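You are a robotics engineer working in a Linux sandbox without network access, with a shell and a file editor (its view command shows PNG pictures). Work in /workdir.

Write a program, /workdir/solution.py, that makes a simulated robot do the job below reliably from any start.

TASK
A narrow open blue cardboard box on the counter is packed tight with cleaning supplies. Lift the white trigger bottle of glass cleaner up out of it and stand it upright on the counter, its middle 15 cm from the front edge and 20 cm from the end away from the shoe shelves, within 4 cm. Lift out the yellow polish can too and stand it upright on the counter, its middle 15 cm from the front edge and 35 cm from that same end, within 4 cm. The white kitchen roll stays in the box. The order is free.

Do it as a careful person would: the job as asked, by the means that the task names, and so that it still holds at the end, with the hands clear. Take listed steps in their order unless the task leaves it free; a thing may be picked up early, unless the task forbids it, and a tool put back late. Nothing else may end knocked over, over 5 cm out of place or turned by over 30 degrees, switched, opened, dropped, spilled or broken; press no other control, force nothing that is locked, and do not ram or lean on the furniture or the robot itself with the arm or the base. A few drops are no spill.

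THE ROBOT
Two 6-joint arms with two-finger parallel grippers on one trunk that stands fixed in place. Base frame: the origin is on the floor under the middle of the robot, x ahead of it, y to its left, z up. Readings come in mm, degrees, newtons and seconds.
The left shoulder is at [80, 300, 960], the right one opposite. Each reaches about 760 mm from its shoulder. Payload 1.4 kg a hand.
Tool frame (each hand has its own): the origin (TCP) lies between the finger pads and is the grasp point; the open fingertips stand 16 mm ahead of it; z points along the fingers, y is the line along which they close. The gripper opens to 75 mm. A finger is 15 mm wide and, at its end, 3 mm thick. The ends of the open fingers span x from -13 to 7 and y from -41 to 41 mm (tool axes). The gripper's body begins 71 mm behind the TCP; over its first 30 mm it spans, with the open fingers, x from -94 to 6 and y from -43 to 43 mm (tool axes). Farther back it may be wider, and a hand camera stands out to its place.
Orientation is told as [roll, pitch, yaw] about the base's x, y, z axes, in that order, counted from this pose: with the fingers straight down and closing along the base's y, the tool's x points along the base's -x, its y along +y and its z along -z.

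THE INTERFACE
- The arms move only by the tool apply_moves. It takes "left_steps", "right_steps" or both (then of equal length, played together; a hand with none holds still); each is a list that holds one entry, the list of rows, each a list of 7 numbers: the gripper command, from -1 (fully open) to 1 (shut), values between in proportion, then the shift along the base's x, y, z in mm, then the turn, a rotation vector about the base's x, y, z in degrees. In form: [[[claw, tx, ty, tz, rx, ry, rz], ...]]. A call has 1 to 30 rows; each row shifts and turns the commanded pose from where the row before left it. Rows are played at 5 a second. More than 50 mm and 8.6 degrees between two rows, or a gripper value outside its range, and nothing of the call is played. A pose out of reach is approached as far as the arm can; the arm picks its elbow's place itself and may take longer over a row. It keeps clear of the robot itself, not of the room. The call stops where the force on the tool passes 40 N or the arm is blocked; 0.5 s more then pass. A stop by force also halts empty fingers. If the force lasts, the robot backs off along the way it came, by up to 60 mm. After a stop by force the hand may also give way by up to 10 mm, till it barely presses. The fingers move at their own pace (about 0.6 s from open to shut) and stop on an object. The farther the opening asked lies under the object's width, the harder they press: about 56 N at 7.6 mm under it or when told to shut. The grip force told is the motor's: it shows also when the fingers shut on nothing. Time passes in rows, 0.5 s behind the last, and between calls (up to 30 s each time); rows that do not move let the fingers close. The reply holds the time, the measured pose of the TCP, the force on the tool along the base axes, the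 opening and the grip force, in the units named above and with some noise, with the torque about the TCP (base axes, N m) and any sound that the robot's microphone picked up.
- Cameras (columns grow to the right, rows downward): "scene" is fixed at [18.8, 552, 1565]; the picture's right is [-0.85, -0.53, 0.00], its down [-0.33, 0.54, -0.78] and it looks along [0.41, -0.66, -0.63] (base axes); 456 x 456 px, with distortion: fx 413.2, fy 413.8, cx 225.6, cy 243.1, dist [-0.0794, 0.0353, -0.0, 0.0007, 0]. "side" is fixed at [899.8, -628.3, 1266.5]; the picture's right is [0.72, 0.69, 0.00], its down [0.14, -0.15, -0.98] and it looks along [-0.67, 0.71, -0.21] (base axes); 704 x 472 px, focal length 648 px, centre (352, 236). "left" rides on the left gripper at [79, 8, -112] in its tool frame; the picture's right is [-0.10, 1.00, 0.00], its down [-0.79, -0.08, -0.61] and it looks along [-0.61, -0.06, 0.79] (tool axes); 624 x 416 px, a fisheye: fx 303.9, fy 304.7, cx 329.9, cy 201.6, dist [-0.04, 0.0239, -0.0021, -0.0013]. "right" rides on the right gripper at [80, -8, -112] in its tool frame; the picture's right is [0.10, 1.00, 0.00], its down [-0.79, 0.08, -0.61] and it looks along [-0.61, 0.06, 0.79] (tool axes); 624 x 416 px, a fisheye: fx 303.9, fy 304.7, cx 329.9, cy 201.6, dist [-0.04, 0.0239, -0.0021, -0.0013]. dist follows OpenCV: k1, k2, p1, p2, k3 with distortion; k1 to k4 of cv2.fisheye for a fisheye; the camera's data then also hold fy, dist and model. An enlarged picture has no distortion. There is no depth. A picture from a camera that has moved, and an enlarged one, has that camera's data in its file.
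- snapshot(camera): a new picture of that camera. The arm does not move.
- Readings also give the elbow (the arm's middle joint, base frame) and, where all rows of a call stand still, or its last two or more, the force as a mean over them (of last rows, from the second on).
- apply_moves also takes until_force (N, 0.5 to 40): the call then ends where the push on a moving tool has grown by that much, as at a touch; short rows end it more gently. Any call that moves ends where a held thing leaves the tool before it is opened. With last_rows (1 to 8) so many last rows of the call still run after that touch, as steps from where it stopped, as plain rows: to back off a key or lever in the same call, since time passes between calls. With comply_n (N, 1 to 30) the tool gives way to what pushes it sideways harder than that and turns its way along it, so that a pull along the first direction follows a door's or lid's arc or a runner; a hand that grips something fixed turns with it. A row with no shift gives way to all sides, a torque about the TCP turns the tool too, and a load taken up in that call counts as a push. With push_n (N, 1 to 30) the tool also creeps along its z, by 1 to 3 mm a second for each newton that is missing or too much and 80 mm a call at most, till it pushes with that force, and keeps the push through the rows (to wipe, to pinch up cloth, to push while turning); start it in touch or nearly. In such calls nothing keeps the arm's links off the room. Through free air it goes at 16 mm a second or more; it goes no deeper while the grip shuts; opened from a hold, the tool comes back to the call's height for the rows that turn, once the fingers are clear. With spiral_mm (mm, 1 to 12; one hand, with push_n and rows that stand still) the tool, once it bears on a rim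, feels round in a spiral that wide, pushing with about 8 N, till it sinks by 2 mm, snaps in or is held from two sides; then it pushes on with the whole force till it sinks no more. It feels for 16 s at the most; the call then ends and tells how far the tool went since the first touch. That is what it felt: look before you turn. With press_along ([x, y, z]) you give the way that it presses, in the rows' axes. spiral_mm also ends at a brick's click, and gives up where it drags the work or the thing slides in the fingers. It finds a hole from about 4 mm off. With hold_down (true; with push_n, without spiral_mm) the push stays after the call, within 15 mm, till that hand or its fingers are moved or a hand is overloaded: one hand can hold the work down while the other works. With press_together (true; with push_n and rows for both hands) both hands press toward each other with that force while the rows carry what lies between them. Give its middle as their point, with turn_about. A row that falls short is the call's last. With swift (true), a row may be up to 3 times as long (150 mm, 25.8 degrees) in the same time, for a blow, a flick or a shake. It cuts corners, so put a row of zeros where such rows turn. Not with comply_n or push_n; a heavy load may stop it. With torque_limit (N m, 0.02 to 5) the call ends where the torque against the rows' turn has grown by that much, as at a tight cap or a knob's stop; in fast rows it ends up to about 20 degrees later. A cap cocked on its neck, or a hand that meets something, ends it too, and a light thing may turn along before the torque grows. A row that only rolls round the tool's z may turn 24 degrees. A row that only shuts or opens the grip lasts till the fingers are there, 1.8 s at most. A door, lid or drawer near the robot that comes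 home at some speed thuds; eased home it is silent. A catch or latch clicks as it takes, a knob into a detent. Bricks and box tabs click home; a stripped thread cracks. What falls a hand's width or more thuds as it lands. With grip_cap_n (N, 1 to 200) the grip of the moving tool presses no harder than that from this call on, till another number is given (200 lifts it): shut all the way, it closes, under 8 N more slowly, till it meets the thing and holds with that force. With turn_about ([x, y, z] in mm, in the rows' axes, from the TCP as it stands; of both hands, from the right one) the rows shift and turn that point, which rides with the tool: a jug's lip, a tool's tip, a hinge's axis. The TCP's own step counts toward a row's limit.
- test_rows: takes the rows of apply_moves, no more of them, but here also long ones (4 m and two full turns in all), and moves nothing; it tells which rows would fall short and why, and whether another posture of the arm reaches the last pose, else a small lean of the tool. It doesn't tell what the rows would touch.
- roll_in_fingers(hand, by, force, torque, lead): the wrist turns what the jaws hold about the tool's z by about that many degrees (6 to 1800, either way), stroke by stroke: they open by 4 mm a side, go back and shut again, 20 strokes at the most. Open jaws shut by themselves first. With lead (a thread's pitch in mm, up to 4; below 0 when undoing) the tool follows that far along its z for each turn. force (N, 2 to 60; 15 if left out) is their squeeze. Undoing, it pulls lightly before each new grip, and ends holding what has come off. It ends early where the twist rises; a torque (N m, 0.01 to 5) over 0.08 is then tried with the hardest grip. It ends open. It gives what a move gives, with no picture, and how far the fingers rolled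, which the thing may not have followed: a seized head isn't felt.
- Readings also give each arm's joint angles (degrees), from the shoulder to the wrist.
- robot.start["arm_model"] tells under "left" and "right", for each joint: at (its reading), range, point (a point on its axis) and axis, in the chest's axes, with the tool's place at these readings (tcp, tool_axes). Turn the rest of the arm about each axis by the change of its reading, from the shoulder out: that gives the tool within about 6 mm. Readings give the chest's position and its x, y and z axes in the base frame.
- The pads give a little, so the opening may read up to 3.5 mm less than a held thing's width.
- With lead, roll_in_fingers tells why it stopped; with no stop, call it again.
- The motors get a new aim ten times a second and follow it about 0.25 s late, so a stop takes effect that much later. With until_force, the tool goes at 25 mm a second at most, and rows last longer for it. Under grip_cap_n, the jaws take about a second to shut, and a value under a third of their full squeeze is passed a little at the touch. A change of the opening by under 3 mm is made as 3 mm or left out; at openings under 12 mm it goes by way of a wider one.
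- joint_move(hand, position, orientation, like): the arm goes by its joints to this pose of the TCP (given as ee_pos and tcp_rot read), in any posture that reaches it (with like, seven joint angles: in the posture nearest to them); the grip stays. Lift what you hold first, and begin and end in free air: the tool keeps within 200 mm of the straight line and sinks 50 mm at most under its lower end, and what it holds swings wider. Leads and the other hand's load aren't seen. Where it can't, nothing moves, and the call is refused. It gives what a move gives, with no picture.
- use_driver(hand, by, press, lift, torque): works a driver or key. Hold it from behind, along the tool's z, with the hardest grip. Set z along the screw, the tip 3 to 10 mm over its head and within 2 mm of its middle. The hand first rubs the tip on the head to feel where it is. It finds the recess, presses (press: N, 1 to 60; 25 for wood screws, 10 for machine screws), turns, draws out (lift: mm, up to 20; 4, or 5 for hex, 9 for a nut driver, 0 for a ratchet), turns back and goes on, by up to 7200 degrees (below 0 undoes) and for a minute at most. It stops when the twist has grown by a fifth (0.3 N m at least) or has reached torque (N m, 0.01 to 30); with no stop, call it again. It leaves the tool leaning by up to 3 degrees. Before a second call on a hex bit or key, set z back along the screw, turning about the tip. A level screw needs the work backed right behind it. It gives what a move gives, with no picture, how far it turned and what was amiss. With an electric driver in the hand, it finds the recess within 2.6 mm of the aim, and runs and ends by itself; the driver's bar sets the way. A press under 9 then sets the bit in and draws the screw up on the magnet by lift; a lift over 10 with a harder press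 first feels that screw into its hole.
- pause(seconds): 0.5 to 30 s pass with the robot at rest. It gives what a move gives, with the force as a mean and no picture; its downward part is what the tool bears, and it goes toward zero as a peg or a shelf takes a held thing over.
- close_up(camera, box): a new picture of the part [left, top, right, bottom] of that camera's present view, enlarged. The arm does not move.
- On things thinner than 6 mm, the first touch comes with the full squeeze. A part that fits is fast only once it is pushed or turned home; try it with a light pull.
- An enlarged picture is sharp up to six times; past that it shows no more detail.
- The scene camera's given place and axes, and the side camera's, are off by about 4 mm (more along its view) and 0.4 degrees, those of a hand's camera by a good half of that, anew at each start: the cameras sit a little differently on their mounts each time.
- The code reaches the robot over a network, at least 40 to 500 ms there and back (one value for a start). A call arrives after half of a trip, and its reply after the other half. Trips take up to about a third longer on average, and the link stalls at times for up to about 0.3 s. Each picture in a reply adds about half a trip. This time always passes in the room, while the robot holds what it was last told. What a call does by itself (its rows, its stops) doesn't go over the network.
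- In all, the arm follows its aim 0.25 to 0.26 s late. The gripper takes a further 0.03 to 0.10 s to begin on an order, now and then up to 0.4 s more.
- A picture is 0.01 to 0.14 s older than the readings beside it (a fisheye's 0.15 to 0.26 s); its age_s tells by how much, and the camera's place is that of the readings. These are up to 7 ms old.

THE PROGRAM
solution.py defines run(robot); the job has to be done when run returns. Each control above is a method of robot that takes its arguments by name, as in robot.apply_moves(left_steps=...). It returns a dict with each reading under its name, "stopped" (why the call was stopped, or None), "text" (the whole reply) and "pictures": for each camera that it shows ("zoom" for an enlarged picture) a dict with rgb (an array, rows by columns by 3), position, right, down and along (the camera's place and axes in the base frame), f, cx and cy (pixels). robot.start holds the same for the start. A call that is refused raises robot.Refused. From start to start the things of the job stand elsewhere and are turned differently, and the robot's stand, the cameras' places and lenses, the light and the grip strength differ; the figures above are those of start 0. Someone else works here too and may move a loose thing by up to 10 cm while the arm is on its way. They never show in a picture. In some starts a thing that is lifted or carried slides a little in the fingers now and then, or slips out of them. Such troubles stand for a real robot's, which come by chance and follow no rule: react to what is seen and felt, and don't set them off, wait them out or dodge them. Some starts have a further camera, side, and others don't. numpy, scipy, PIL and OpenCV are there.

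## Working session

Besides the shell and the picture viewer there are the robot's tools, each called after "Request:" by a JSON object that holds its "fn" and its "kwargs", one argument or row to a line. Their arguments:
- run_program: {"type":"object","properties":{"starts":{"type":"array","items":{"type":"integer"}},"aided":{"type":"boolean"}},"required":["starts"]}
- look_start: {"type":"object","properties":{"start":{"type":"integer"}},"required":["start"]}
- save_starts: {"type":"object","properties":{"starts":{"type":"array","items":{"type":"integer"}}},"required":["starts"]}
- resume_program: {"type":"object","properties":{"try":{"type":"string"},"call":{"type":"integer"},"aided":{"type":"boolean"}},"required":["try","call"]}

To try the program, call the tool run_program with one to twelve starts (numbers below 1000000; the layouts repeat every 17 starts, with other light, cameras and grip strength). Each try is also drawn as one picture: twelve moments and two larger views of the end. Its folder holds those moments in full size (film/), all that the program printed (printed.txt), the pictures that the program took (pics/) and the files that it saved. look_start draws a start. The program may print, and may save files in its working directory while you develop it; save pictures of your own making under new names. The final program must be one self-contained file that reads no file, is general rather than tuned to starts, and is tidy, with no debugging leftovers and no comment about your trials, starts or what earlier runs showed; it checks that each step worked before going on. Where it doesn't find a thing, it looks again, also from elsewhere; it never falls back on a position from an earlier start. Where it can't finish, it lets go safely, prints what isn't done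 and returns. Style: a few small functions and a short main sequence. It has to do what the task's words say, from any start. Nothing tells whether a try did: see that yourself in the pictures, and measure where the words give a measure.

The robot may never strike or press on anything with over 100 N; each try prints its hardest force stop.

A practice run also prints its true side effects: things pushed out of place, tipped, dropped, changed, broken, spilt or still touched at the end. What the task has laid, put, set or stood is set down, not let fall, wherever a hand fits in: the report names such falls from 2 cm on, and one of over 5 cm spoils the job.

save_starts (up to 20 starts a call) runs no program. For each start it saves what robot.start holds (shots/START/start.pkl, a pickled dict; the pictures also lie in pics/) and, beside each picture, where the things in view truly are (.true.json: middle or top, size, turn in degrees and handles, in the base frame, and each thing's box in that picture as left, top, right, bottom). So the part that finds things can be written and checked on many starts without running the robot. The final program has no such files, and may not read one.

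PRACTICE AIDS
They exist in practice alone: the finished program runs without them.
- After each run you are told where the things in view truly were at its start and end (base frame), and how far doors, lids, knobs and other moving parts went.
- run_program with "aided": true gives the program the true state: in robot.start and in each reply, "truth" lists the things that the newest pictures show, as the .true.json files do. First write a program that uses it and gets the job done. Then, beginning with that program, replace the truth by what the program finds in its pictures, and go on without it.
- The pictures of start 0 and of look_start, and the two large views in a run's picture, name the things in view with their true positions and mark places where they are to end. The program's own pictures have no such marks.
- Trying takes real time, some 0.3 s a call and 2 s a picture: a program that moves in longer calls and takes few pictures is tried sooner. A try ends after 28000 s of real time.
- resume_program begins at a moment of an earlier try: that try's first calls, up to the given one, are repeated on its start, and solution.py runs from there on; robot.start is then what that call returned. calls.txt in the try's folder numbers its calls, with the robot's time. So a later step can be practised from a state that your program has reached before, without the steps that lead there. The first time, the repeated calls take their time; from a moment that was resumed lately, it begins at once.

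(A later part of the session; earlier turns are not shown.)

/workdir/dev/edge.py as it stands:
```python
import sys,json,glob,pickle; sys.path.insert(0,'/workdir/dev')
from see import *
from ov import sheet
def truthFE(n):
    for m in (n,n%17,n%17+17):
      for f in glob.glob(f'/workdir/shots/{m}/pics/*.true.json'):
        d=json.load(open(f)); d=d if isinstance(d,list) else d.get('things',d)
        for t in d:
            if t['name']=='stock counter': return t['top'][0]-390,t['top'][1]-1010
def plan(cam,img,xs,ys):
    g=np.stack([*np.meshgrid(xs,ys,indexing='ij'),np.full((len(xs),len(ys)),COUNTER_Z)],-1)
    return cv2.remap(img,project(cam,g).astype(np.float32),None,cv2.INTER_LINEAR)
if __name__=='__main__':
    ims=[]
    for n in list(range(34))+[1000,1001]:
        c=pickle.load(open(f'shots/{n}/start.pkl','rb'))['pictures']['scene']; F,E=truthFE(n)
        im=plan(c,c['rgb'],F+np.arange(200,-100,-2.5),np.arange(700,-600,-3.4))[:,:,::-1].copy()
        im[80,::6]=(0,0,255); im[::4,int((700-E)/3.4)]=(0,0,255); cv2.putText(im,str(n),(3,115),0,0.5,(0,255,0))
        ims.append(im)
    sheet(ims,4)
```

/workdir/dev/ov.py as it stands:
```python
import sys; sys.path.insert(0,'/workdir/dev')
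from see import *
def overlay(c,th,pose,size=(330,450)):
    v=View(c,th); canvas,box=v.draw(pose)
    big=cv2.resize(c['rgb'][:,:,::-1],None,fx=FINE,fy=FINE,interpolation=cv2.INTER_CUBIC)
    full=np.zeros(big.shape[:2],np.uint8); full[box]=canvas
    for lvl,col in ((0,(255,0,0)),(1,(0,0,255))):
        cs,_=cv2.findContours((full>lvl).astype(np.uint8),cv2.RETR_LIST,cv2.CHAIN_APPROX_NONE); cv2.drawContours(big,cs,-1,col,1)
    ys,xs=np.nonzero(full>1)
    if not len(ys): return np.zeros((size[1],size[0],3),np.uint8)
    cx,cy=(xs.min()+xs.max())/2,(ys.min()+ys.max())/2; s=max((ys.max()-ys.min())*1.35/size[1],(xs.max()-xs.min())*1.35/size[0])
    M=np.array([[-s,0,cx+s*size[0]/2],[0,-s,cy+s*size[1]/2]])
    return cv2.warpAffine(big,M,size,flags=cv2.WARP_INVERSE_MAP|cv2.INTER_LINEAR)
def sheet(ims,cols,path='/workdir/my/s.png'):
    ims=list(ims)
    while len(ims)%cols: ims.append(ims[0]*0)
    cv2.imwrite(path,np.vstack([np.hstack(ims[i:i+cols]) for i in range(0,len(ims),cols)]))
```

Request:
{"fn": "run_program", "kwargs": {
  "starts": [17013,17015,17009,17004,17010,17008,17012,17002,17003,17007,17030,17014]
}}

```text
start 17013: the program ran to its end; ended at 338 s after 267 calls; force stops 0; side effects: none; picture: runs/028_start17013/film.png
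truly, at the start (base frame, mm): glass cleaner bottle middle [447.0, 252.0, 1029.0], turned 0.0 degrees; stock counter top [710.0, 510.0, 890.0], turned -90.0 degrees; furniture polish can middle [428.0, 160.0, 991.0], turned -59.0 degrees; kitchen roll middle [450.0, 351.0, 1009.0], turned -90.0 degrees; glass cleaner bottle trigger middle [411.0, 252.0, 1119.0], turned to -0.0 degrees (shut 0.0, open 20.0); top care unit drawer middle [551.0, -170.0, 761.0], slid to 0.0 (shut 0.0, open 465.0); dune sandal box middle [450.0, 267.0, 937.0], turned 0.0 degrees; lid middle [428.0, 160.0, 1084.0], turned -59.0 degrees; new hold card middle [675.0, -210.0, 890.0], turned -86.0 degrees; crepe suede brush middle [650.0, -105.0, 905.0], turned -6.0 degrees; dust cloth middle [655.0, -395.0, 893.0], its own corners [[589.0, -341.0, 891.0], [588.0, -346.0, 893.0], [591.0, -346.0, 894.0], [595.0, -341.0, 896.0]], 27% lying open; second care unit drawer middle [551.0, -170.0, 610.0], slid to 0.0 (shut 0.0, open 465.0); foam applicator middle [650.0, -15.0, 903.0]
truly, at the end (base frame, mm): glass cleaner bottle middle [472.0, -295.0, 1025.0], turned 1.0 degrees; stock counter top [710.0, 510.0, 890.0], turned -90.0 degrees; furniture polish can middle [464.0, -154.0, 987.0], turned -80.0 degrees; kitchen roll middle [453.0, 350.0, 1009.0], turned -86.0 degrees; glass cleaner bottle trigger middle [435.0, -295.0, 1115.0], turned to -0.0 degrees (shut 0.0, open 20.0); lid middle [464.0, -154.0, 1080.0], turned -80.0 degrees; dune sandal box middle [450.0, 267.0, 937.0], turned 0.0 degrees; dust cloth middle [655.0, -395.0, 893.0], its own corners [[589.0, -341.0, 891.0], [588.0, -346.0, 893.0], [591.0, -346.0, 894.0], [595.0, -341.0, 896.0]], 27% lying open
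truly, parts that move: glass cleaner bottle trigger turns from 0 (shut) to 20 (open) degrees: -0 at the start, -0 to -0 on the way, -0 at the end; top care unit drawer slides from 0 (shut) to 465 (open) mm: 0 at the start, 0 to 0 on the way, 0 at the end; second care unit drawer slides from 0 (shut) to 465 (open) mm: 0 at the start, 0 to 0 on the way, 0 at the end; parcel scale tare button slides from 0 (shut) to 2 (open) mm: -0 at the start, -0 to -0 on the way, -0 at the end; gauge slider slides from 0 (shut) to 100 (open) mm: -0 at the start, -0 to -0 on the way, -0 at the end; printer power switch turns from -12 (shut) to 12 (open) degrees: 12 at the start, 12 to 12 on the way, 12 at the end; print key slides from 0 (shut) to 3 (open) mm: -0 at the start, -0 to -0 on the way, -0 at the end; scanner trigger slides from 0 (shut) to 5 (open) mm: -0 at the start, -0 to -0 on the way, -0 at the end

start 17015: the program ran to its end; ended at 326 s after 251 calls; force stops 0; side effects: none; picture: runs/028_start17015/film.png
truly, at the start (base frame, mm): glass cleaner bottle middle [448.0, 156.0, 1029.0], turned 0.0 degrees; furniture polish can middle [463.0, 64.0, 991.0], turned 125.0 degrees; kitchen roll middle [450.0, 255.0, 1009.0], turned -90.0 degrees; top care unit drawer middle [551.0, -70.0, 761.0], slid to 0.0 (shut 0.0, open 465.0); dust cloth middle [655.0, -295.0, 893.0], its own corners [[589.0, -241.0, 891.0], [588.0, -246.0, 893.0], [591.0, -246.0, 894.0], [595.0, -241.0, 896.0]], 27% lying open; glass cleaner bottle trigger middle [411.0, 156.0, 1119.0], turned to -0.0 degrees (shut 0.0, open 20.0); dune sandal box middle [450.0, 171.0, 937.0], turned 0.0 degrees; new hold card middle [675.0, -110.0, 890.0], turned -86.0 degrees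; lid middle [463.0, 64.0, 1084.0], turned 125.0 degrees; second care unit drawer middle [551.0, -70.0, 610.0], slid to 0.0 (shut 0.0, open 465.0); crepe suede brush middle [650.0, -5.0, 905.0], turned -6.0 degrees; shoe gauge middle [645.0, 330.0, 910.0], turned -90.0 degrees
truly, at the end (base frame, mm): glass cleaner bottle middle [464.0, -194.0, 1025.0], turned 0.0 degrees; furniture polish can middle [473.0, -51.0, 987.0], turned 125.0 degrees; kitchen roll middle [451.0, 255.0, 1009.0], turned -89.0 degrees; glass cleaner bottle trigger middle [427.0, -194.0, 1115.0], turned to -0.0 degrees (shut 0.0, open 20.0); dune sandal box middle [450.0, 171.0, 937.0], turned 0.0 degrees; lid middle [473.0, -51.0, 1080.0], turned 125.0 degrees; shoe gauge middle [645.0, 330.0, 910.0], turned -90.0 degrees; dust cloth middle [655.0, -295.0, 893.0], its own corners [[589.0, -241.0, 891.0], [588.0, -246.0, 893.0], [591.0, -246.0, 894.0], [595.0, -241.0, 896.0]], 27% lying open
truly, parts that move: top care unit drawer slides from 0 (shut) to 465 (open) mm: 0 at the start, 0 to 0 on the way, 0 at the end; glass cleaner bottle trigger turns from 0 (shut) to 20 (open) degrees: -0 at the start, -0 to -0 on the way, -0 at the end; second care unit drawer slides from 0 (shut) to 465 (open) mm: 0 at the start, 0 to 0 on the way, 0 at the end; parcel scale tare button slides from 0 (shut) to 2 (open) mm: -0 at the start, -0 to -0 on the way, -0 at the end; gauge slider slides from 0 (shut) to 100 (open) mm: -0 at the start, -0 to -0 on the way, -0 at the end; scanner trigger slides from 0 (shut) to 5 (open) mm: -0 at the start, -0 to -0 on the way, -0 at the end

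start 17009: the program ran to its end; ended at 309 s after 309 calls; force stops 0; side effects: none; picture: runs/028_start17009/film.png
truly, at the start (base frame, mm): glass cleaner bottle middle [438.0, 185.0, 1029.0], turned 0.0 degrees; stock counter top [760.0, 610.0, 890.0], turned -90.0 degrees; furniture polish can middle [428.0, 98.0, 991.0], turned 112.0 degrees; kitchen roll middle [440.0, 284.0, 1009.0], turned -90.0 degrees; glass cleaner bottle trigger middle [401.0, 185.0, 1119.0], turned to -0.0 degrees (shut 0.0, open 20.0); dune sandal box middle [440.0, 200.0, 937.0], turned 0.0 degrees; top care unit drawer middle [601.0, -70.0, 761.0], slid to 0.0 (shut 0.0, open 465.0); dust cloth middle [705.0, -295.0, 893.0], its own corners [[639.0, -241.0, 891.0], [638.0, -246.0, 893.0], [641.0, -246.0, 894.0], [645.0, -241.0, 896.0]], 27% lying open; lid middle [428.0, 98.0, 1084.0], turned 112.0 degrees
truly, at the end (base frame, mm): glass cleaner bottle middle [517.0, -186.0, 1025.0], turned 0.0 degrees; stock counter top [760.0, 610.0, 890.0], turned -90.0 degrees; furniture polish can middle [521.0, -33.0, 987.0], turned 113.0 degrees; kitchen roll middle [434.0, 285.0, 1009.0], turned -89.0 degrees; glass cleaner bottle trigger middle [480.0, -186.0, 1115.0], turned to -0.0 degrees (shut 0.0, open 20.0); dune sandal box middle [435.0, 201.0, 937.0], turned 1.0 degrees; lid middle [521.0, -33.0, 1080.0], turned 113.0 degrees
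truly, parts that move: glass cleaner bottle trigger turns from 0 (shut) to 20 (open) degrees: -0 at the start, -0 to -0 on the way, -0 at the end; top care unit drawer slides from 0 (shut) to 465 (open) mm: 0 at the start, 0 to 0 on the way, 0 at the end; parcel scale tare button slides from 0 (shut) to 2 (open) mm: -0 at the start, -0 to -0 on the way, -0 at the end; gauge slider slides from 0 (shut) to 100 (open) mm: -0 at the start, -0 to -0 on the way, -0 at the end

start 17004: the program ran to its end; ended at 490 s after 368 calls; force stops 0; side effects: none; picture: runs/028_start17004/film.png
truly, at the start (base frame, mm): glass cleaner bottle middle [448.0, 251.0, 1029.0], turned 0.0 degrees; stock counter top [710.0, 560.0, 890.0], turned -90.0 degrees; furniture polish can middle [461.0, 171.0, 991.0], turned -28.0 degrees; kitchen roll middle [450.0, 350.0, 1009.0], turned -90.0 degrees; glass cleaner bottle trigger middle [411.0, 251.0, 1119.0], turned to -0.0 degrees (shut 0.0, open 20.0); dune sandal box middle [450.0, 266.0, 937.0], turned 0.0 degrees; top care unit drawer middle [551.0, -120.0, 761.0], slid to 0.0 (shut 0.0, open 465.0); dust cloth middle [655.0, -345.0, 893.0], its own corners [[589.0, -291.0, 891.0], [588.0, -296.0, 893.0], [591.0, -296.0, 894.0], [595.0, -291.0, 896.0]], 27% lying open; lid middle [461.0, 171.0, 1084.0], turned -28.0 degrees; new hold card middle [675.0, -160.0, 890.0], turned -86.0 degrees; second care unit drawer middle [551.0, -120.0, 610.0], slid to 0.0 (shut 0.0, open 465.0); crepe suede brush middle [650.0, -55.0, 905.0], turned -6.0 degrees; foam applicator middle [650.0, 35.0, 903.0]
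truly, at the end (base frame, mm): glass cleaner bottle middle [463.0, -244.0, 1025.0], turned 3.0 degrees; stock counter top [710.0, 560.0, 890.0], turned -90.0 degrees; furniture polish can middle [468.0, -104.0, 987.0], turned -26.0 degrees; kitchen roll middle [453.0, 348.0, 1009.0], turned -86.0 degrees; glass cleaner bottle trigger middle [427.0, -246.0, 1115.0], turned to -0.0 degrees (shut 0.0, open 20.0); dune sandal box middle [450.0, 266.0, 937.0], turned 0.0 degrees; lid middle [468.0, -104.0, 1080.0], turned -26.0 degrees; dust cloth middle [655.0, -345.0, 893.0], its own corners [[589.0, -291.0, 891.0], [588.0, -296.0, 893.0], [591.0, -296.0, 894.0], [595.0, -291.0, 896.0]], 27% lying open; shoe gauge middle [645.0, 280.0, 910.0], turned -90.0 degrees
truly, parts that move: glass cleaner bottle trigger turns from 0 (shut) to 20 (open) degrees: -0 at the start, -0 to -0 on the way, -0 at the end; top care unit drawer slides from 0 (shut) to 465 (open) mm: 0 at the start, 0 to 0 on the way, 0 at the end; second care unit drawer slides from 0 (shut) to 465 (open) mm: 0 at the start, 0 to 0 on the way, 0 at the end; parcel scale tare button slides from 0 (shut) to 2 (open) mm: -0 at the start, -0 to -0 on the way, -0 at the end; gauge slider slides from 0 (shut) to 100 (open) mm: -0 at the start, -0 to -0 on the way, -0 at the end; scanner trigger slides from 0 (shut) to 5 (open) mm: -0 at the start, -0 to -0 on the way, -0 at the end; printer power switch turns from -12 (shut) to 12 (open) degrees: 12 at the start, 12 to 12 on the way, 12 at the end; print key slides from 0 (shut) to 3 (open) mm: -0 at the start, -0 to -0 on the way, -0 at the end

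start 17010: the program ran to its end; ended at 291 s after 307 calls; force stops 0; side effects: none; picture: runs/028_start17010/film.png
truly, at the start (base frame, mm): glass cleaner bottle middle [597.0, 182.0, 1029.0], turned 0.0 degrees; stock counter top [860.0, 560.0, 890.0], turned -90.0 degrees; furniture polish can middle [571.0, 98.0, 991.0], turned -50.0 degrees; kitchen roll middle [596.0, 286.0, 1009.0], turned 6.0 degrees; dune sandal box middle [598.0, 199.0, 937.0], turned 0.0 degrees; glass cleaner bottle trigger middle [561.0, 182.0, 1119.0], turned to -0.0 degrees (shut 0.0, open 20.0); top care unit drawer middle [701.0, -120.0, 761.0], slid to 0.0 (shut 0.0, open 465.0); lid middle [571.0, 98.0, 1084.0], turned -50.0 degrees; dust cloth middle [805.0, -345.0, 893.0], its own corners [[739.0, -291.0, 891.0], [738.0, -296.0, 893.0], [741.0, -296.0, 894.0], [745.0, -291.0, 896.0]], 27% lying open; second care unit drawer middle [701.0, -120.0, 610.0], slid to 0.0 (shut 0.0, open 465.0); new hold card middle [825.0, -160.0, 890.0], turned -86.0 degrees
truly, at the end (base frame, mm): glass cleaner bottle middle [620.0, -245.0, 1025.0], turned -3.0 degrees; furniture polish can middle [615.0, -106.0, 987.0], turned -47.0 degrees; kitchen roll middle [597.0, 286.0, 1009.0], turned 7.0 degrees; glass cleaner bottle trigger middle [583.0, -243.0, 1115.0], turned to -0.0 degrees (shut 0.0, open 20.0); lid middle [615.0, -106.0, 1080.0], turned -47.0 degrees; dune sandal box middle [599.0, 200.0, 937.0], turned 0.0 degrees
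truly, parts that move: glass cleaner bottle trigger turns from 0 (shut) to 20 (open) degrees: -0 at the start, -0 to -0 on the way, -0 at the end; top care unit drawer slides from 0 (shut) to 465 (open) mm: 0 at the start, 0 to 0 on the way, 0 at the end; second care unit drawer slides from 0 (shut) to 465 (open) mm: 0 at the start, 0 to 0 on the way, 0 at the end; parcel scale tare button slides from 0 (shut) to 2 (open) mm: -0 at the start, -0 to -0 on the way, -0 at the end; gauge slider slides from 0 (shut) to 100 (open) mm: -0 at the start, -0 to -0 on the way, -0 at the end; scanner trigger slides from 0 (shut) to 5 (open) mm: -0 at the start, -0 to -0 on the way, -0 at the end; printer power switch turns from -12 (shut) to 12 (open) degrees: 12 at the start, 12 to 12 on the way, 12 at the end

start 17008: the program ran to its end; ended at 477 s after 411 calls; force stops 0; side effects: none; picture: runs/028_start17008/film.png
truly, at the start (base frame, mm): glass cleaner bottle middle [562.0, 235.0, 1029.0], turned 0.0 degrees; stock counter top [860.0, 660.0, 890.0], turned -90.0 degrees; furniture polish can middle [583.0, 136.0, 991.0], turned 159.0 degrees; kitchen roll middle [564.0, 334.0, 1009.0], turned -90.0 degrees; dune sandal box middle [564.0, 250.0, 937.0], turned 0.0 degrees; glass cleaner bottle trigger middle [525.0, 235.0, 1119.0], turned to -0.0 degrees (shut 0.0, open 20.0); lid middle [583.0, 136.0, 1084.0], turned 159.0 degrees; dust cloth middle [805.0, -245.0, 893.0], its own corners [[739.0, -191.0, 891.0], [738.0, -196.0, 893.0], [741.0, -196.0, 894.0], [745.0, -191.0, 896.0]], 27% lying open; top care unit drawer middle [701.0, -20.0, 761.0], slid to 0.0 (shut 0.0, open 465.0)
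truly, at the end (base frame, mm): glass cleaner bottle middle [617.0, -139.0, 1025.0], turned -1.0 degrees; furniture polish can middle [616.0, 10.0, 987.0], turned 160.0 degrees; kitchen roll middle [566.0, 333.0, 1009.0], turned -86.0 degrees; dune sandal box middle [564.0, 250.0, 937.0], turned 0.0 degrees; glass cleaner bottle trigger middle [581.0, -138.0, 1115.0], turned to -0.0 degrees (shut 0.0, open 20.0)
truly, parts that move: glass cleaner bottle trigger turns from 0 (shut) to 20 (open) degrees: -0 at the start, -0 to -0 on the way, -0 at the end; top care unit drawer slides from 0 (shut) to 465 (open) mm: 0 at the start, 0 to 0 on the way, 0 at the end; parcel scale tare button slides from 0 (shut) to 2 (open) mm: -0 at the start, -0 to -0 on the way, -0 at the end; gauge slider slides from 0 (shut) to 100 (open) mm: -0 at the start, -0 to -0 on the way, -0 at the end; scanner trigger slides from 0 (shut) to 5 (open) mm: -0 at the start, -0 to -0 on the way, -0 at the end; second care unit drawer slides from 0 (shut) to 465 (open) mm: 0 at the start, 0 to 0 on the way, 0 at the end

start 17012: the program ran to its end; ended at 331 s after 313 calls; force stops 0; side effects: none; picture: runs/028_start17012/film.png
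truly, at the start (base frame, mm): glass cleaner bottle middle [598.0, 257.0, 1029.0], turned 0.0 degrees; furniture polish can middle [625.0, 178.0, 991.0], turned 156.0 degrees; kitchen roll middle [600.0, 356.0, 1009.0], turned -90.0 degrees; dune sandal box middle [600.0, 272.0, 937.0], turned 0.0 degrees; glass cleaner bottle trigger middle [561.0, 257.0, 1119.0], turned to -0.0 degrees (shut 0.0, open 20.0); lid middle [625.0, 178.0, 1084.0], turned 156.0 degrees; top care unit drawer middle [701.0, -120.0, 761.0], slid to 0.0 (shut 0.0, open 465.0); shoe gauge middle [795.0, 280.0, 910.0], turned -90.0 degrees; dust cloth middle [805.0, -345.0, 893.0], its own corners [[739.0, -291.0, 891.0], [738.0, -296.0, 893.0], [741.0, -296.0, 894.0], [745.0, -291.0, 896.0]], 27% lying open; right stock cupboard door middle [509.0, 378.0, 479.0], turned to 0.0 degrees (shut 0.0, open 108.0); second care unit drawer middle [701.0, -120.0, 610.0], slid to 0.0 (shut 0.0, open 465.0); new hold card middle [825.0, -160.0, 890.0], turned -86.0 degrees
truly, at the end (base frame, mm): glass cleaner bottle middle [617.0, -245.0, 1025.0], turned 0.0 degrees; furniture polish can middle [619.0, -99.0, 987.0], turned 155.0 degrees; kitchen roll middle [602.0, 355.0, 1009.0], turned -88.0 degrees; glass cleaner bottle trigger middle [580.0, -245.0, 1115.0], turned to -0.0 degrees (shut 0.0, open 20.0); dune sandal box middle [600.0, 272.0, 937.0], turned 0.0 degrees; lid middle [619.0, -99.0, 1080.0], turned 155.0 degrees
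truly, parts that move: glass cleaner bottle trigger turns from 0 (shut) to 20 (open) degrees: -0 at the start, -0 to -0 on the way, -0 at the end; top care unit drawer slides from 0 (shut) to 465 (open) mm: 0 at the start, 0 to 0 on the way, 0 at the end; right stock cupboard door turns from 0 (shut) to 108 (open) degrees: 0 at the start, 0 to 0 on the way, 0 at the end; second care unit drawer slides from 0 (shut) to 465 (open) mm: 0 at the start, 0 to 0 on the way, 0 at the end; parcel scale tare button slides from 0 (shut) to 2 (open) mm: -0 at the start, -0 to -0 on the way, -0 at the end; gauge slider slides from 0 (shut) to 100 (open) mm: -0 at the start, -0 to -0 on the way, -0 at the end; scanner trigger slides from 0 (shut) to 5 (open) mm: -0 at the start, -0 to -0 on the way, -0 at the end; printer power switch turns from -12 (shut) to 12 (open) degrees: 12 at the start, 12 to 12 on the way, 12 at the end

start 17002: the program ran to its end; ended at 251 s after 257 calls; force stops 0; side effects: none; picture: runs/028_start17002/film.png
truly, at the start (base frame, mm): glass cleaner bottle middle [497.0, 171.0, 1029.0], turned 0.0 degrees; stock counter top [760.0, 560.0, 890.0], turned -90.0 degrees; furniture polish can middle [483.0, 93.0, 991.0], turned 22.0 degrees; kitchen roll middle [500.0, 270.0, 1009.0], turned -90.0 degrees; dune sandal box middle [500.0, 186.0, 937.0], turned 0.0 degrees; glass cleaner bottle trigger middle [461.0, 171.0, 1119.0], turned to -0.0 degrees (shut 0.0, open 20.0); top care unit drawer middle [601.0, -120.0, 761.0], slid to 0.0 (shut 0.0, open 465.0); lid middle [483.0, 93.0, 1084.0], turned 22.0 degrees; dust cloth middle [705.0, -345.0, 893.0], its own corners [[639.0, -291.0, 891.0], [638.0, -296.0,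 893.0], [641.0, -296.0, 894.0], [645.0, -291.0, 896.0]], 27% lying open; shoe gauge middle [695.0, 280.0, 910.0], turned -90.0 degrees; right stock cupboard door middle [409.0, 378.0, 479.0], turned to 0.0 degrees (shut 0.0, open 108.0); new hold card middle [725.0, -160.0, 890.0], turned -86.0 degrees; second care unit drawer middle [601.0, -120.0, 610.0], slid to 0.0 (shut 0.0, open 465.0)
truly, at the end (base frame, mm): glass cleaner bottle middle [521.0, -248.0, 1025.0], turned 2.0 degrees; stock counter top [760.0, 560.0, 890.0], turned -90.0 degrees; furniture polish can middle [525.0, -102.0, 987.0], turned 12.0 degrees; kitchen roll middle [500.0, 270.0, 1009.0], turned -90.0 degrees; glass cleaner bottle trigger middle [484.0, -250.0, 1115.0], turned to -0.0 degrees (shut 0.0, open 20.0); lid middle [525.0, -102.0, 1080.0], turned 12.0 degrees; dune sandal box middle [500.0, 186.0, 937.0], turned 0.0 degrees
truly, parts that move: glass cleaner bottle trigger turns from 0 (shut) to 20 (open) degrees: -0 at the start, -0 to -0 on the way, -0 at the end; top care unit drawer slides from 0 (shut) to 465 (open) mm: 0 at the start, 0 to 0 on the way, 0 at the end; right stock cupboard door turns from 0 (shut) to 108 (open) degrees: 0 at the start, 0 to 0 on the way, 0 at the end; second care unit drawer slides from 0 (shut) to 465 (open) mm: 0 at the start, 0 to 0 on the way, 0 at the end; parcel scale tare button slides from 0 (shut) to 2 (open) mm: -0 at the start, -0 to -0 on the way, -0 at the end; gauge slider slides from 0 (shut) to 100 (open) mm: -0 at the start, -0 to -0 on the way, -0 at the end; scanner trigger slides from 0 (shut) to 5 (open) mm: -0 at the start, -0 to -0 on the way, -0 at the end; printer power switch turns from -12 (shut) to 12 (open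) degrees: 12 at the start, 12 to 12 on the way, 12 at the end

start 17003: the program ran to its end; ended at 284 s after 310 calls; force stops 0; side effects: none; picture: runs/028_start17003/film.png
truly, at the start (base frame, mm): glass cleaner bottle middle [497.0, 159.0, 1029.0], turned 0.0 degrees; stock counter top [760.0, 510.0, 890.0], turned -90.0 degrees; furniture polish can middle [472.0, 59.0, 991.0], turned -128.0 degrees; kitchen roll middle [500.0, 258.0, 1009.0], turned -90.0 degrees; dune sandal box middle [500.0, 174.0, 937.0], turned 0.0 degrees; top care unit drawer middle [601.0, -170.0, 761.0], slid to 0.0 (shut 0.0, open 465.0); glass cleaner bottle trigger middle [461.0, 159.0, 1119.0], turned to -0.0 degrees (shut 0.0, open 20.0); dust cloth middle [705.0, -395.0, 893.0], its own corners [[639.0, -341.0, 891.0], [638.0, -346.0, 893.0], [641.0, -346.0, 894.0], [645.0, -341.0, 896.0]], 27% lying open; lid middle [472.0, 59.0, 1084.0], turned -128.0 degrees; second care unit drawer middle [601.0, -170.0, 610.0], slid to 0.0 (shut 0.0, open 465.0); right stock cupboard door middle [409.0, 328.0, 479.0], turned to 0.0 degrees (shut 0.0, open 108.0); shoe gauge middle [695.0, 230.0, 910.0], turned -90.0 degrees; new hold card middle [725.0, -210.0, 890.0], turned -86.0 degrees; crepe suede brush middle [700.0, -105.0, 905.0], turned -6.0 degrees
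truly, at the end (base frame, mm): glass cleaner bottle middle [522.0, -296.0, 1025.0], turned 3.0 degrees; furniture polish can middle [529.0, -150.0, 987.0], turned -128.0 degrees; kitchen roll middle [500.0, 258.0, 1009.0], turned -90.0 degrees; glass cleaner bottle trigger middle [485.0, -298.0, 1115.0], turned to -0.0 degrees (shut 0.0, open 20.0); lid middle [529.0, -150.0, 1080.0], turned -128.0 degrees; dune sandal box middle [500.0, 174.0, 937.0], turned 0.0 degrees
truly, parts that move: top care unit drawer slides from 0 (shut) to 465 (open) mm: 0 at the start, 0 to 0 on the way, 0 at the end; glass cleaner bottle trigger turns from 0 (shut) to 20 (open) degrees: -0 at the start, -0 to -0 on the way, -0 at the end; second care unit drawer slides from 0 (shut) to 465 (open) mm: 0 at the start, 0 to 0 on the way, 0 at the end; right stock cupboard door turns from 0 (shut) to 108 (open) degrees: 0 at the start, 0 to 0 on the way, 0 at the end; parcel scale tare button slides from 0 (shut) to 2 (open) mm: -0 at the start, -0 to -0 on the way, -0 at the end; gauge slider slides from 0 (shut) to 100 (open) mm: -0 at the start, -0 to -0 on the way, -0 at the end; scanner trigger slides from 0 (shut) to 5 (open) mm: -0 at the start, -0 to -0 on the way, -0 at the end; printer power switch turns from -12 (shut) to 12 (open) degrees: 12 at the start, 12 to 12 on the way, 12 at the end

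start 17007: the program ran to its end; ended at 505 s after 444 calls; force stops 0; side effects: none; picture: runs/028_start17007/film.png
truly, at the start (base frame, mm): glass cleaner bottle middle [498.0, 257.0, 1029.0], turned 0.0 degrees; furniture polish can middle [519.0, 180.0, 991.0], turned 108.0 degrees; kitchen roll middle [500.0, 356.0, 1009.0], turned -90.0 degrees; dune sandal box middle [500.0, 272.0, 937.0], turned 0.0 degrees; glass cleaner bottle trigger middle [461.0, 257.0, 1119.0], turned to -0.0 degrees (shut 0.0, open 20.0); lid middle [519.0, 180.0, 1084.0], turned 108.0 degrees; top care unit drawer middle [601.0, -120.0, 761.0], slid to 0.0 (shut 0.0, open 465.0); dust cloth middle [705.0, -345.0, 893.0], its own corners [[639.0, -291.0, 891.0], [638.0, -296.0, 893.0], [641.0, -296.0, 894.0], [645.0, -291.0, 896.0]], 27% lying open; shoe gauge middle [695.0, 280.0, 910.0], turned -90.0 degrees; gauge slider middle [715.0, 122.0, 915.0], slid to -0.0 (shut 0.0, open 100.0); new hold card middle [725.0, -160.0, 890.0], turned -86.0 degrees; second care unit drawer middle [601.0, -120.0, 610.0], slid to 0.0 (shut 0.0, open 465.0); right stock cupboard door middle [409.0, 378.0, 479.0], turned to 0.0 degrees (shut 0.0, open 108.0)
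truly, at the end (base frame, mm): glass cleaner bottle middle [540.0, -244.0, 1025.0], turned -1.0 degrees; furniture polish can middle [542.0, -99.0, 987.0], turned 98.0 degrees; kitchen roll middle [504.0, 354.0, 1009.0], turned -86.0 degrees; glass cleaner bottle trigger middle [503.0, -244.0, 1115.0], turned to -0.0 degrees (shut 0.0, open 20.0); dune sandal box middle [501.0, 272.0, 937.0], turned 0.0 degrees; lid middle [542.0, -99.0, 1080.0], turned 98.0 degrees
truly, parts that move: glass cleaner bottle trigger turns from 0 (shut) to 20 (open) degrees: -0 at the start, -0 to -0 on the way, -0 at the end; top care unit drawer slides from 0 (shut) to 465 (open) mm: 0 at the start, 0 to 0 on the way, 0 at the end; gauge slider slides from 0 (shut) to 100 (open) mm: -0 at the start, -0 to -0 on the way, -0 at the end; second care unit drawer slides from 0 (shut) to 465 (open) mm: 0 at the start, 0 to 0 on the way, 0 at the end; right stock cupboard door turns from 0 (shut) to 108 (open) degrees: 0 at the start, 0 to 0 on the way, 0 at the end; parcel scale tare button slides from 0 (shut) to 2 (open) mm: -0 at the start, -0 to -0 on the way, -0 at the end; scanner trigger slides from 0 (shut) to 5 (open) mm: -0 at the start, -0 to -0 on the way, -0 at the end; printer power switch turns from -12 (shut) to 12 (open) degrees: 12 at the start, 12 to 12 on the way, 12 at the end

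start 17030: the program ran to its end; ended at 307 s after 261 calls; force stops 0; side effects: none; picture: runs/028_start17030/film.png
truly, at the start (base frame, mm): glass cleaner bottle middle [447.0, 252.0, 1029.0], turned 0.0 degrees; furniture polish can middle [428.0, 160.0, 991.0], turned -59.0 degrees; kitchen roll middle [450.0, 351.0, 1009.0], turned -90.0 degrees; glass cleaner bottle trigger middle [411.0, 252.0, 1119.0], turned to -0.0 degrees (shut 0.0, open 20.0); top care unit drawer middle [551.0, -170.0, 761.0], slid to 0.0 (shut 0.0, open 465.0); dune sandal box middle [450.0, 267.0, 937.0], turned 0.0 degrees; lid middle [428.0, 160.0, 1084.0], turned -59.0 degrees; new hold card middle [675.0, -210.0, 890.0], turned -86.0 degrees; crepe suede brush middle [650.0, -105.0, 905.0], turned -6.0 degrees; second care unit drawer middle [551.0, -170.0, 610.0], slid to 0.0 (shut 0.0, open 465.0); dust cloth middle [655.0, -395.0, 893.0], its own corners [[589.0, -341.0, 891.0], [588.0, -346.0, 893.0], [591.0, -346.0, 894.0], [595.0, -341.0, 896.0]], 27% lying open; foam applicator middle [650.0, -15.0, 903.0]
truly, at the end (base frame, mm): glass cleaner bottle middle [476.0, -293.0, 1025.0], turned 1.0 degrees; furniture polish can middle [467.0, -154.0, 987.0], turned -79.0 degrees; kitchen roll middle [451.0, 351.0, 1009.0], turned -89.0 degrees; glass cleaner bottle trigger middle [440.0, -294.0, 1115.0], turned to -0.0 degrees (shut 0.0, open 20.0); lid middle [467.0, -154.0, 1080.0], turned -79.0 degrees; dune sandal box middle [450.0, 267.0, 937.0], turned 0.0 degrees; dust cloth middle [655.0, -395.0, 893.0], its own corners [[589.0, -341.0, 891.0], [588.0, -346.0, 893.0], [591.0, -346.0, 894.0], [595.0, -341.0, 896.0]], 27% lying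 open
truly, parts that move: glass cleaner bottle trigger turns from 0 (shut) to 20 (open) degrees: -0 at the start, -0 to -0 on the way, -0 at the end; top care unit drawer slides from 0 (shut) to 465 (open) mm: 0 at the start, 0 to 0 on the way, 0 at the end; second care unit drawer slides from 0 (shut) to 465 (open) mm: 0 at the start, 0 to 0 on the way, 0 at the end; parcel scale tare button slides from 0 (shut) to 2 (open) mm: -0 at the start, -0 to -0 on the way, -0 at the end; gauge slider slides from 0 (shut) to 100 (open) mm: -0 at the start, -0 to -0 on the way, -0 at the end; scanner trigger slides from 0 (shut) to 5 (open) mm: -0 at the start, -0 to -0 on the way, -0 at the end; printer power switch turns from -12 (shut) to 12 (open) degrees: 12 at the start, 12 to 12 on the way, 12 at the end; print key slides from 0 (shut) to 3 (open) mm: -0 at the start, -0 to -0 on the way, -0 at the end

start 17014: the program ran to its end; ended at 271 s after 247 calls; force stops 0; side effects: none; picture: runs/028_start17014/film.png
truly, at the start (base frame, mm): glass cleaner bottle middle [542.0, 235.0, 1029.0], turned 0.0 degrees; stock counter top [760.0, 660.0, 890.0], turned -90.0 degrees; furniture polish can middle [548.0, 144.0, 991.0], turned -114.0 degrees; kitchen roll middle [545.0, 334.0, 1009.0], turned -90.0 degrees; dune sandal box middle [545.0, 250.0, 937.0], turned 0.0 degrees; glass cleaner bottle trigger middle [506.0, 235.0, 1119.0], turned to -0.0 degrees (shut 0.0, open 20.0); lid middle [548.0, 144.0, 1084.0], turned -114.0 degrees; dust cloth middle [705.0, -245.0, 893.0], its own corners [[639.0, -191.0, 891.0], [638.0, -196.0, 893.0], [641.0, -196.0, 894.0], [645.0, -191.0, 896.0]], 27% lying open; shoe gauge middle [695.0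, 380.0, 910.0], turned -90.0 degrees; gauge slider middle [715.0, 222.0, 915.0], slid to -0.0 (shut 0.0, open 100.0); top care unit drawer middle [601.0, -20.0, 761.0], slid to 0.0 (shut 0.0, open 465.0); foam applicator middle [700.0, 135.0, 903.0]
truly, at the end (base frame, mm): glass cleaner bottle middle [534.0, -139.0, 1025.0], turned 0.0 degrees; stock counter top [760.0, 660.0, 890.0], turned -90.0 degrees; furniture polish can middle [529.0, 9.0, 987.0], turned -113.0 degrees; kitchen roll middle [545.0, 334.0, 1009.0], turned -90.0 degrees; glass cleaner bottle trigger middle [497.0, -139.0, 1115.0], turned to -0.0 degrees (shut 0.0, open 20.0); dune sandal box middle [545.0, 250.0, 937.0], turned 0.0 degrees
truly, parts that move: glass cleaner bottle trigger turns from 0 (shut) to 20 (open) degrees: -0 at the start, -0 to -0 on the way, -0 at the end; gauge slider slides from 0 (shut) to 100 (open) mm: -0 at the start, -0 to -0 on the way, -0 at the end; top care unit drawer slides from 0 (shut) to 465 (open) mm: 0 at the start, 0 to 0 on the way, 0 at the end; parcel scale tare button slides from 0 (shut) to 2 (open) mm: -0 at the start, -0 to -0 on the way, -0 at the end; scanner trigger slides from 0 (shut) to 5 (open) mm: -0 at the start, -0 to -0 on the way, -0 at the end; printer power switch turns from -12 (shut) to 12 (open) degrees: 12 at the start, 12 to 12 on the way, 12 at the end
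```

```bash
cd /workdir && python - <<'E'
import sys,numpy as np,glob,json
from PIL import Image
sys.path.insert(0,'dev')
from edge import truthFE
R={17013:((472,-295),(464,-154)),17015:((464,-194),(473,-51)),17009:((517,-186),(521,-33)),17004:((463,-244),(468,-104)),17010:((620,-245),(615,-106)),17008:((617,-139),(616,10)),17012:((617,-245),(619,-99)),17002:((521,-248),(525,-102)),17003:((522,-296),(529,-150)),17007:((540,-244),(542,-99)),17030:((476,-293),(467,-154)),17014:((534,-139),(529,9))}
ims=[]
for n,(b,c) in R.items():
    F,E=truthFE(n%17); d=f'runs/028_start{n}'
    g=[];prev=False
    for l in open(d+'/calls.txt'):
        x=l.split()
        if x[3]=='joint_move':
            if not prev: g.append(0)
            g[-1]+=1; prev=True
        if x[3]=='apply_moves': prev=False
    print(n,'err %.0f %.0f'%(np.hypot(b[0]-F-150,b[1]-E-200),np.hypot(c[0]-F-150,c[1]-E-350)),'hops per grip',g,repr(open(d+'/printed.txt').read()))
    ims.append(np.array(Image.open(sorted(glob.glob(d+'/film/*'))[-1]).convert('RGB').resize((330,330))))
Image.fromarray(np.vstack([np.hstack(ims[i:i+4]) for i in (0,4,8)])).save('my/ends028.png')
E
md5sum solution.py runs/028_start17014/solution.py
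```

```text
17013 err 5 7 hops per grip [36, 25, 25] ''
17015 err 8 3 hops per grip [34, 23, 24] ''
17009 err 14 17 hops per grip [9, 36, 23, 25] ''
17004 err 9 4 hops per grip [8, 35, 8, 24, 6, 24] ''
17010 err 5 8 hops per grip [36, 28, 24, 15] ''
17008 err 11 11 hops per grip [10, 37, 9, 9, 9, 28, 25] ''
17012 err 6 1 hops per grip [37, 29, 23, 17] ''
17002 err 2 5 hops per grip [36, 25, 24] ''
17003 err 4 9 hops per grip [35, 27, 24, 16] ''
17007 err 21 22 hops per grip [10, 38, 10, 11, 25, 24, 26] ''
17030 err 9 5 hops per grip [35, 25, 25] ''
17014 err 18 13 hops per grip [36, 23, 23] ''
ddfa76af7115df524aad73dfe8bc53cd  solution.py
ddfa76af7115df524aad73dfe8bc53cd  runs/028_start17014/solution.py
```

View /workdir/my/ends028.png

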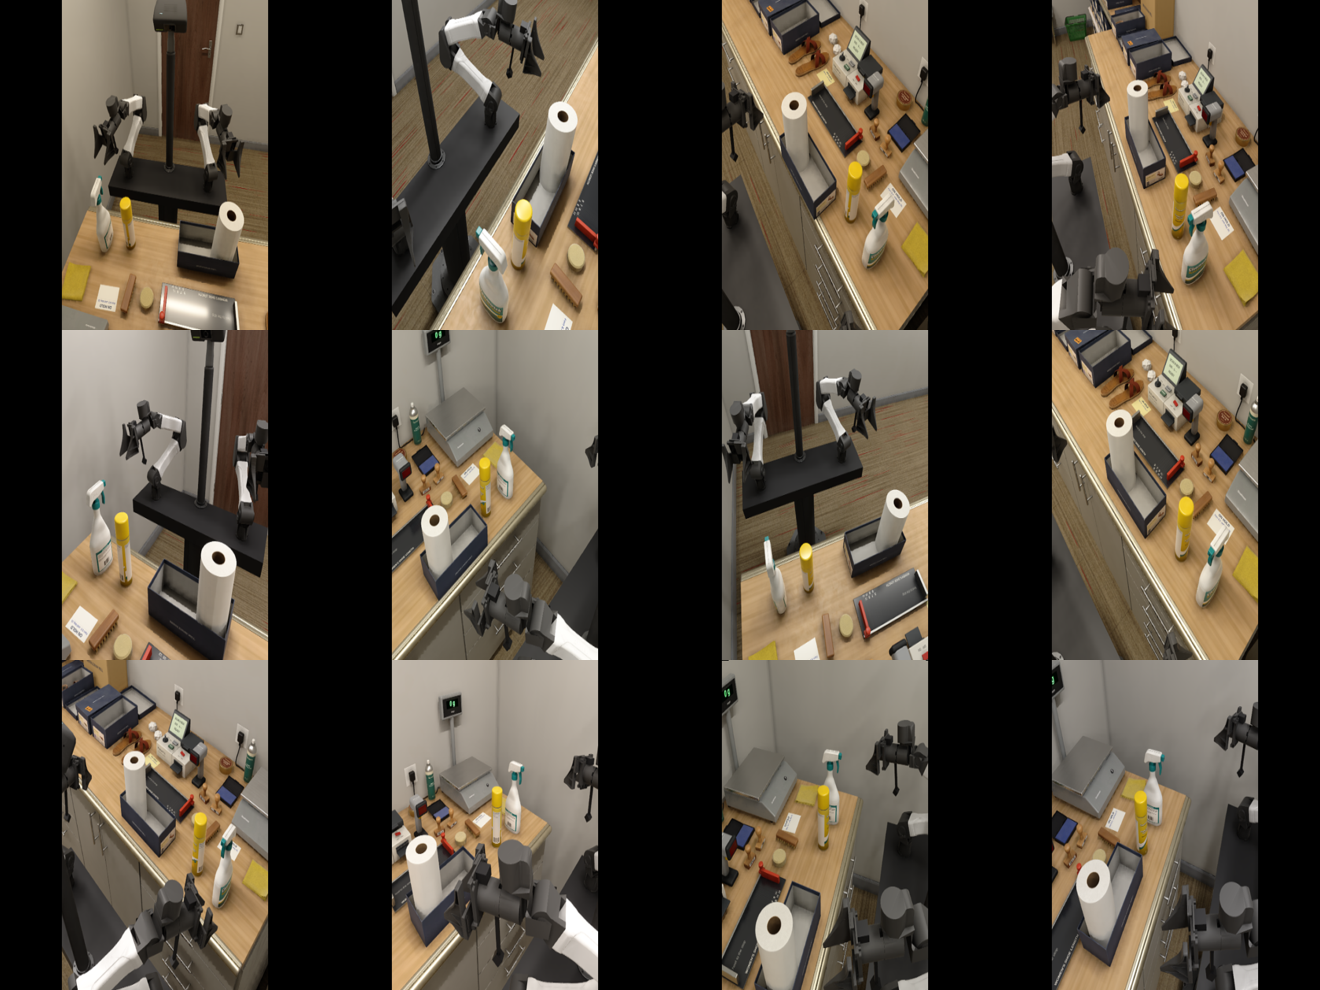

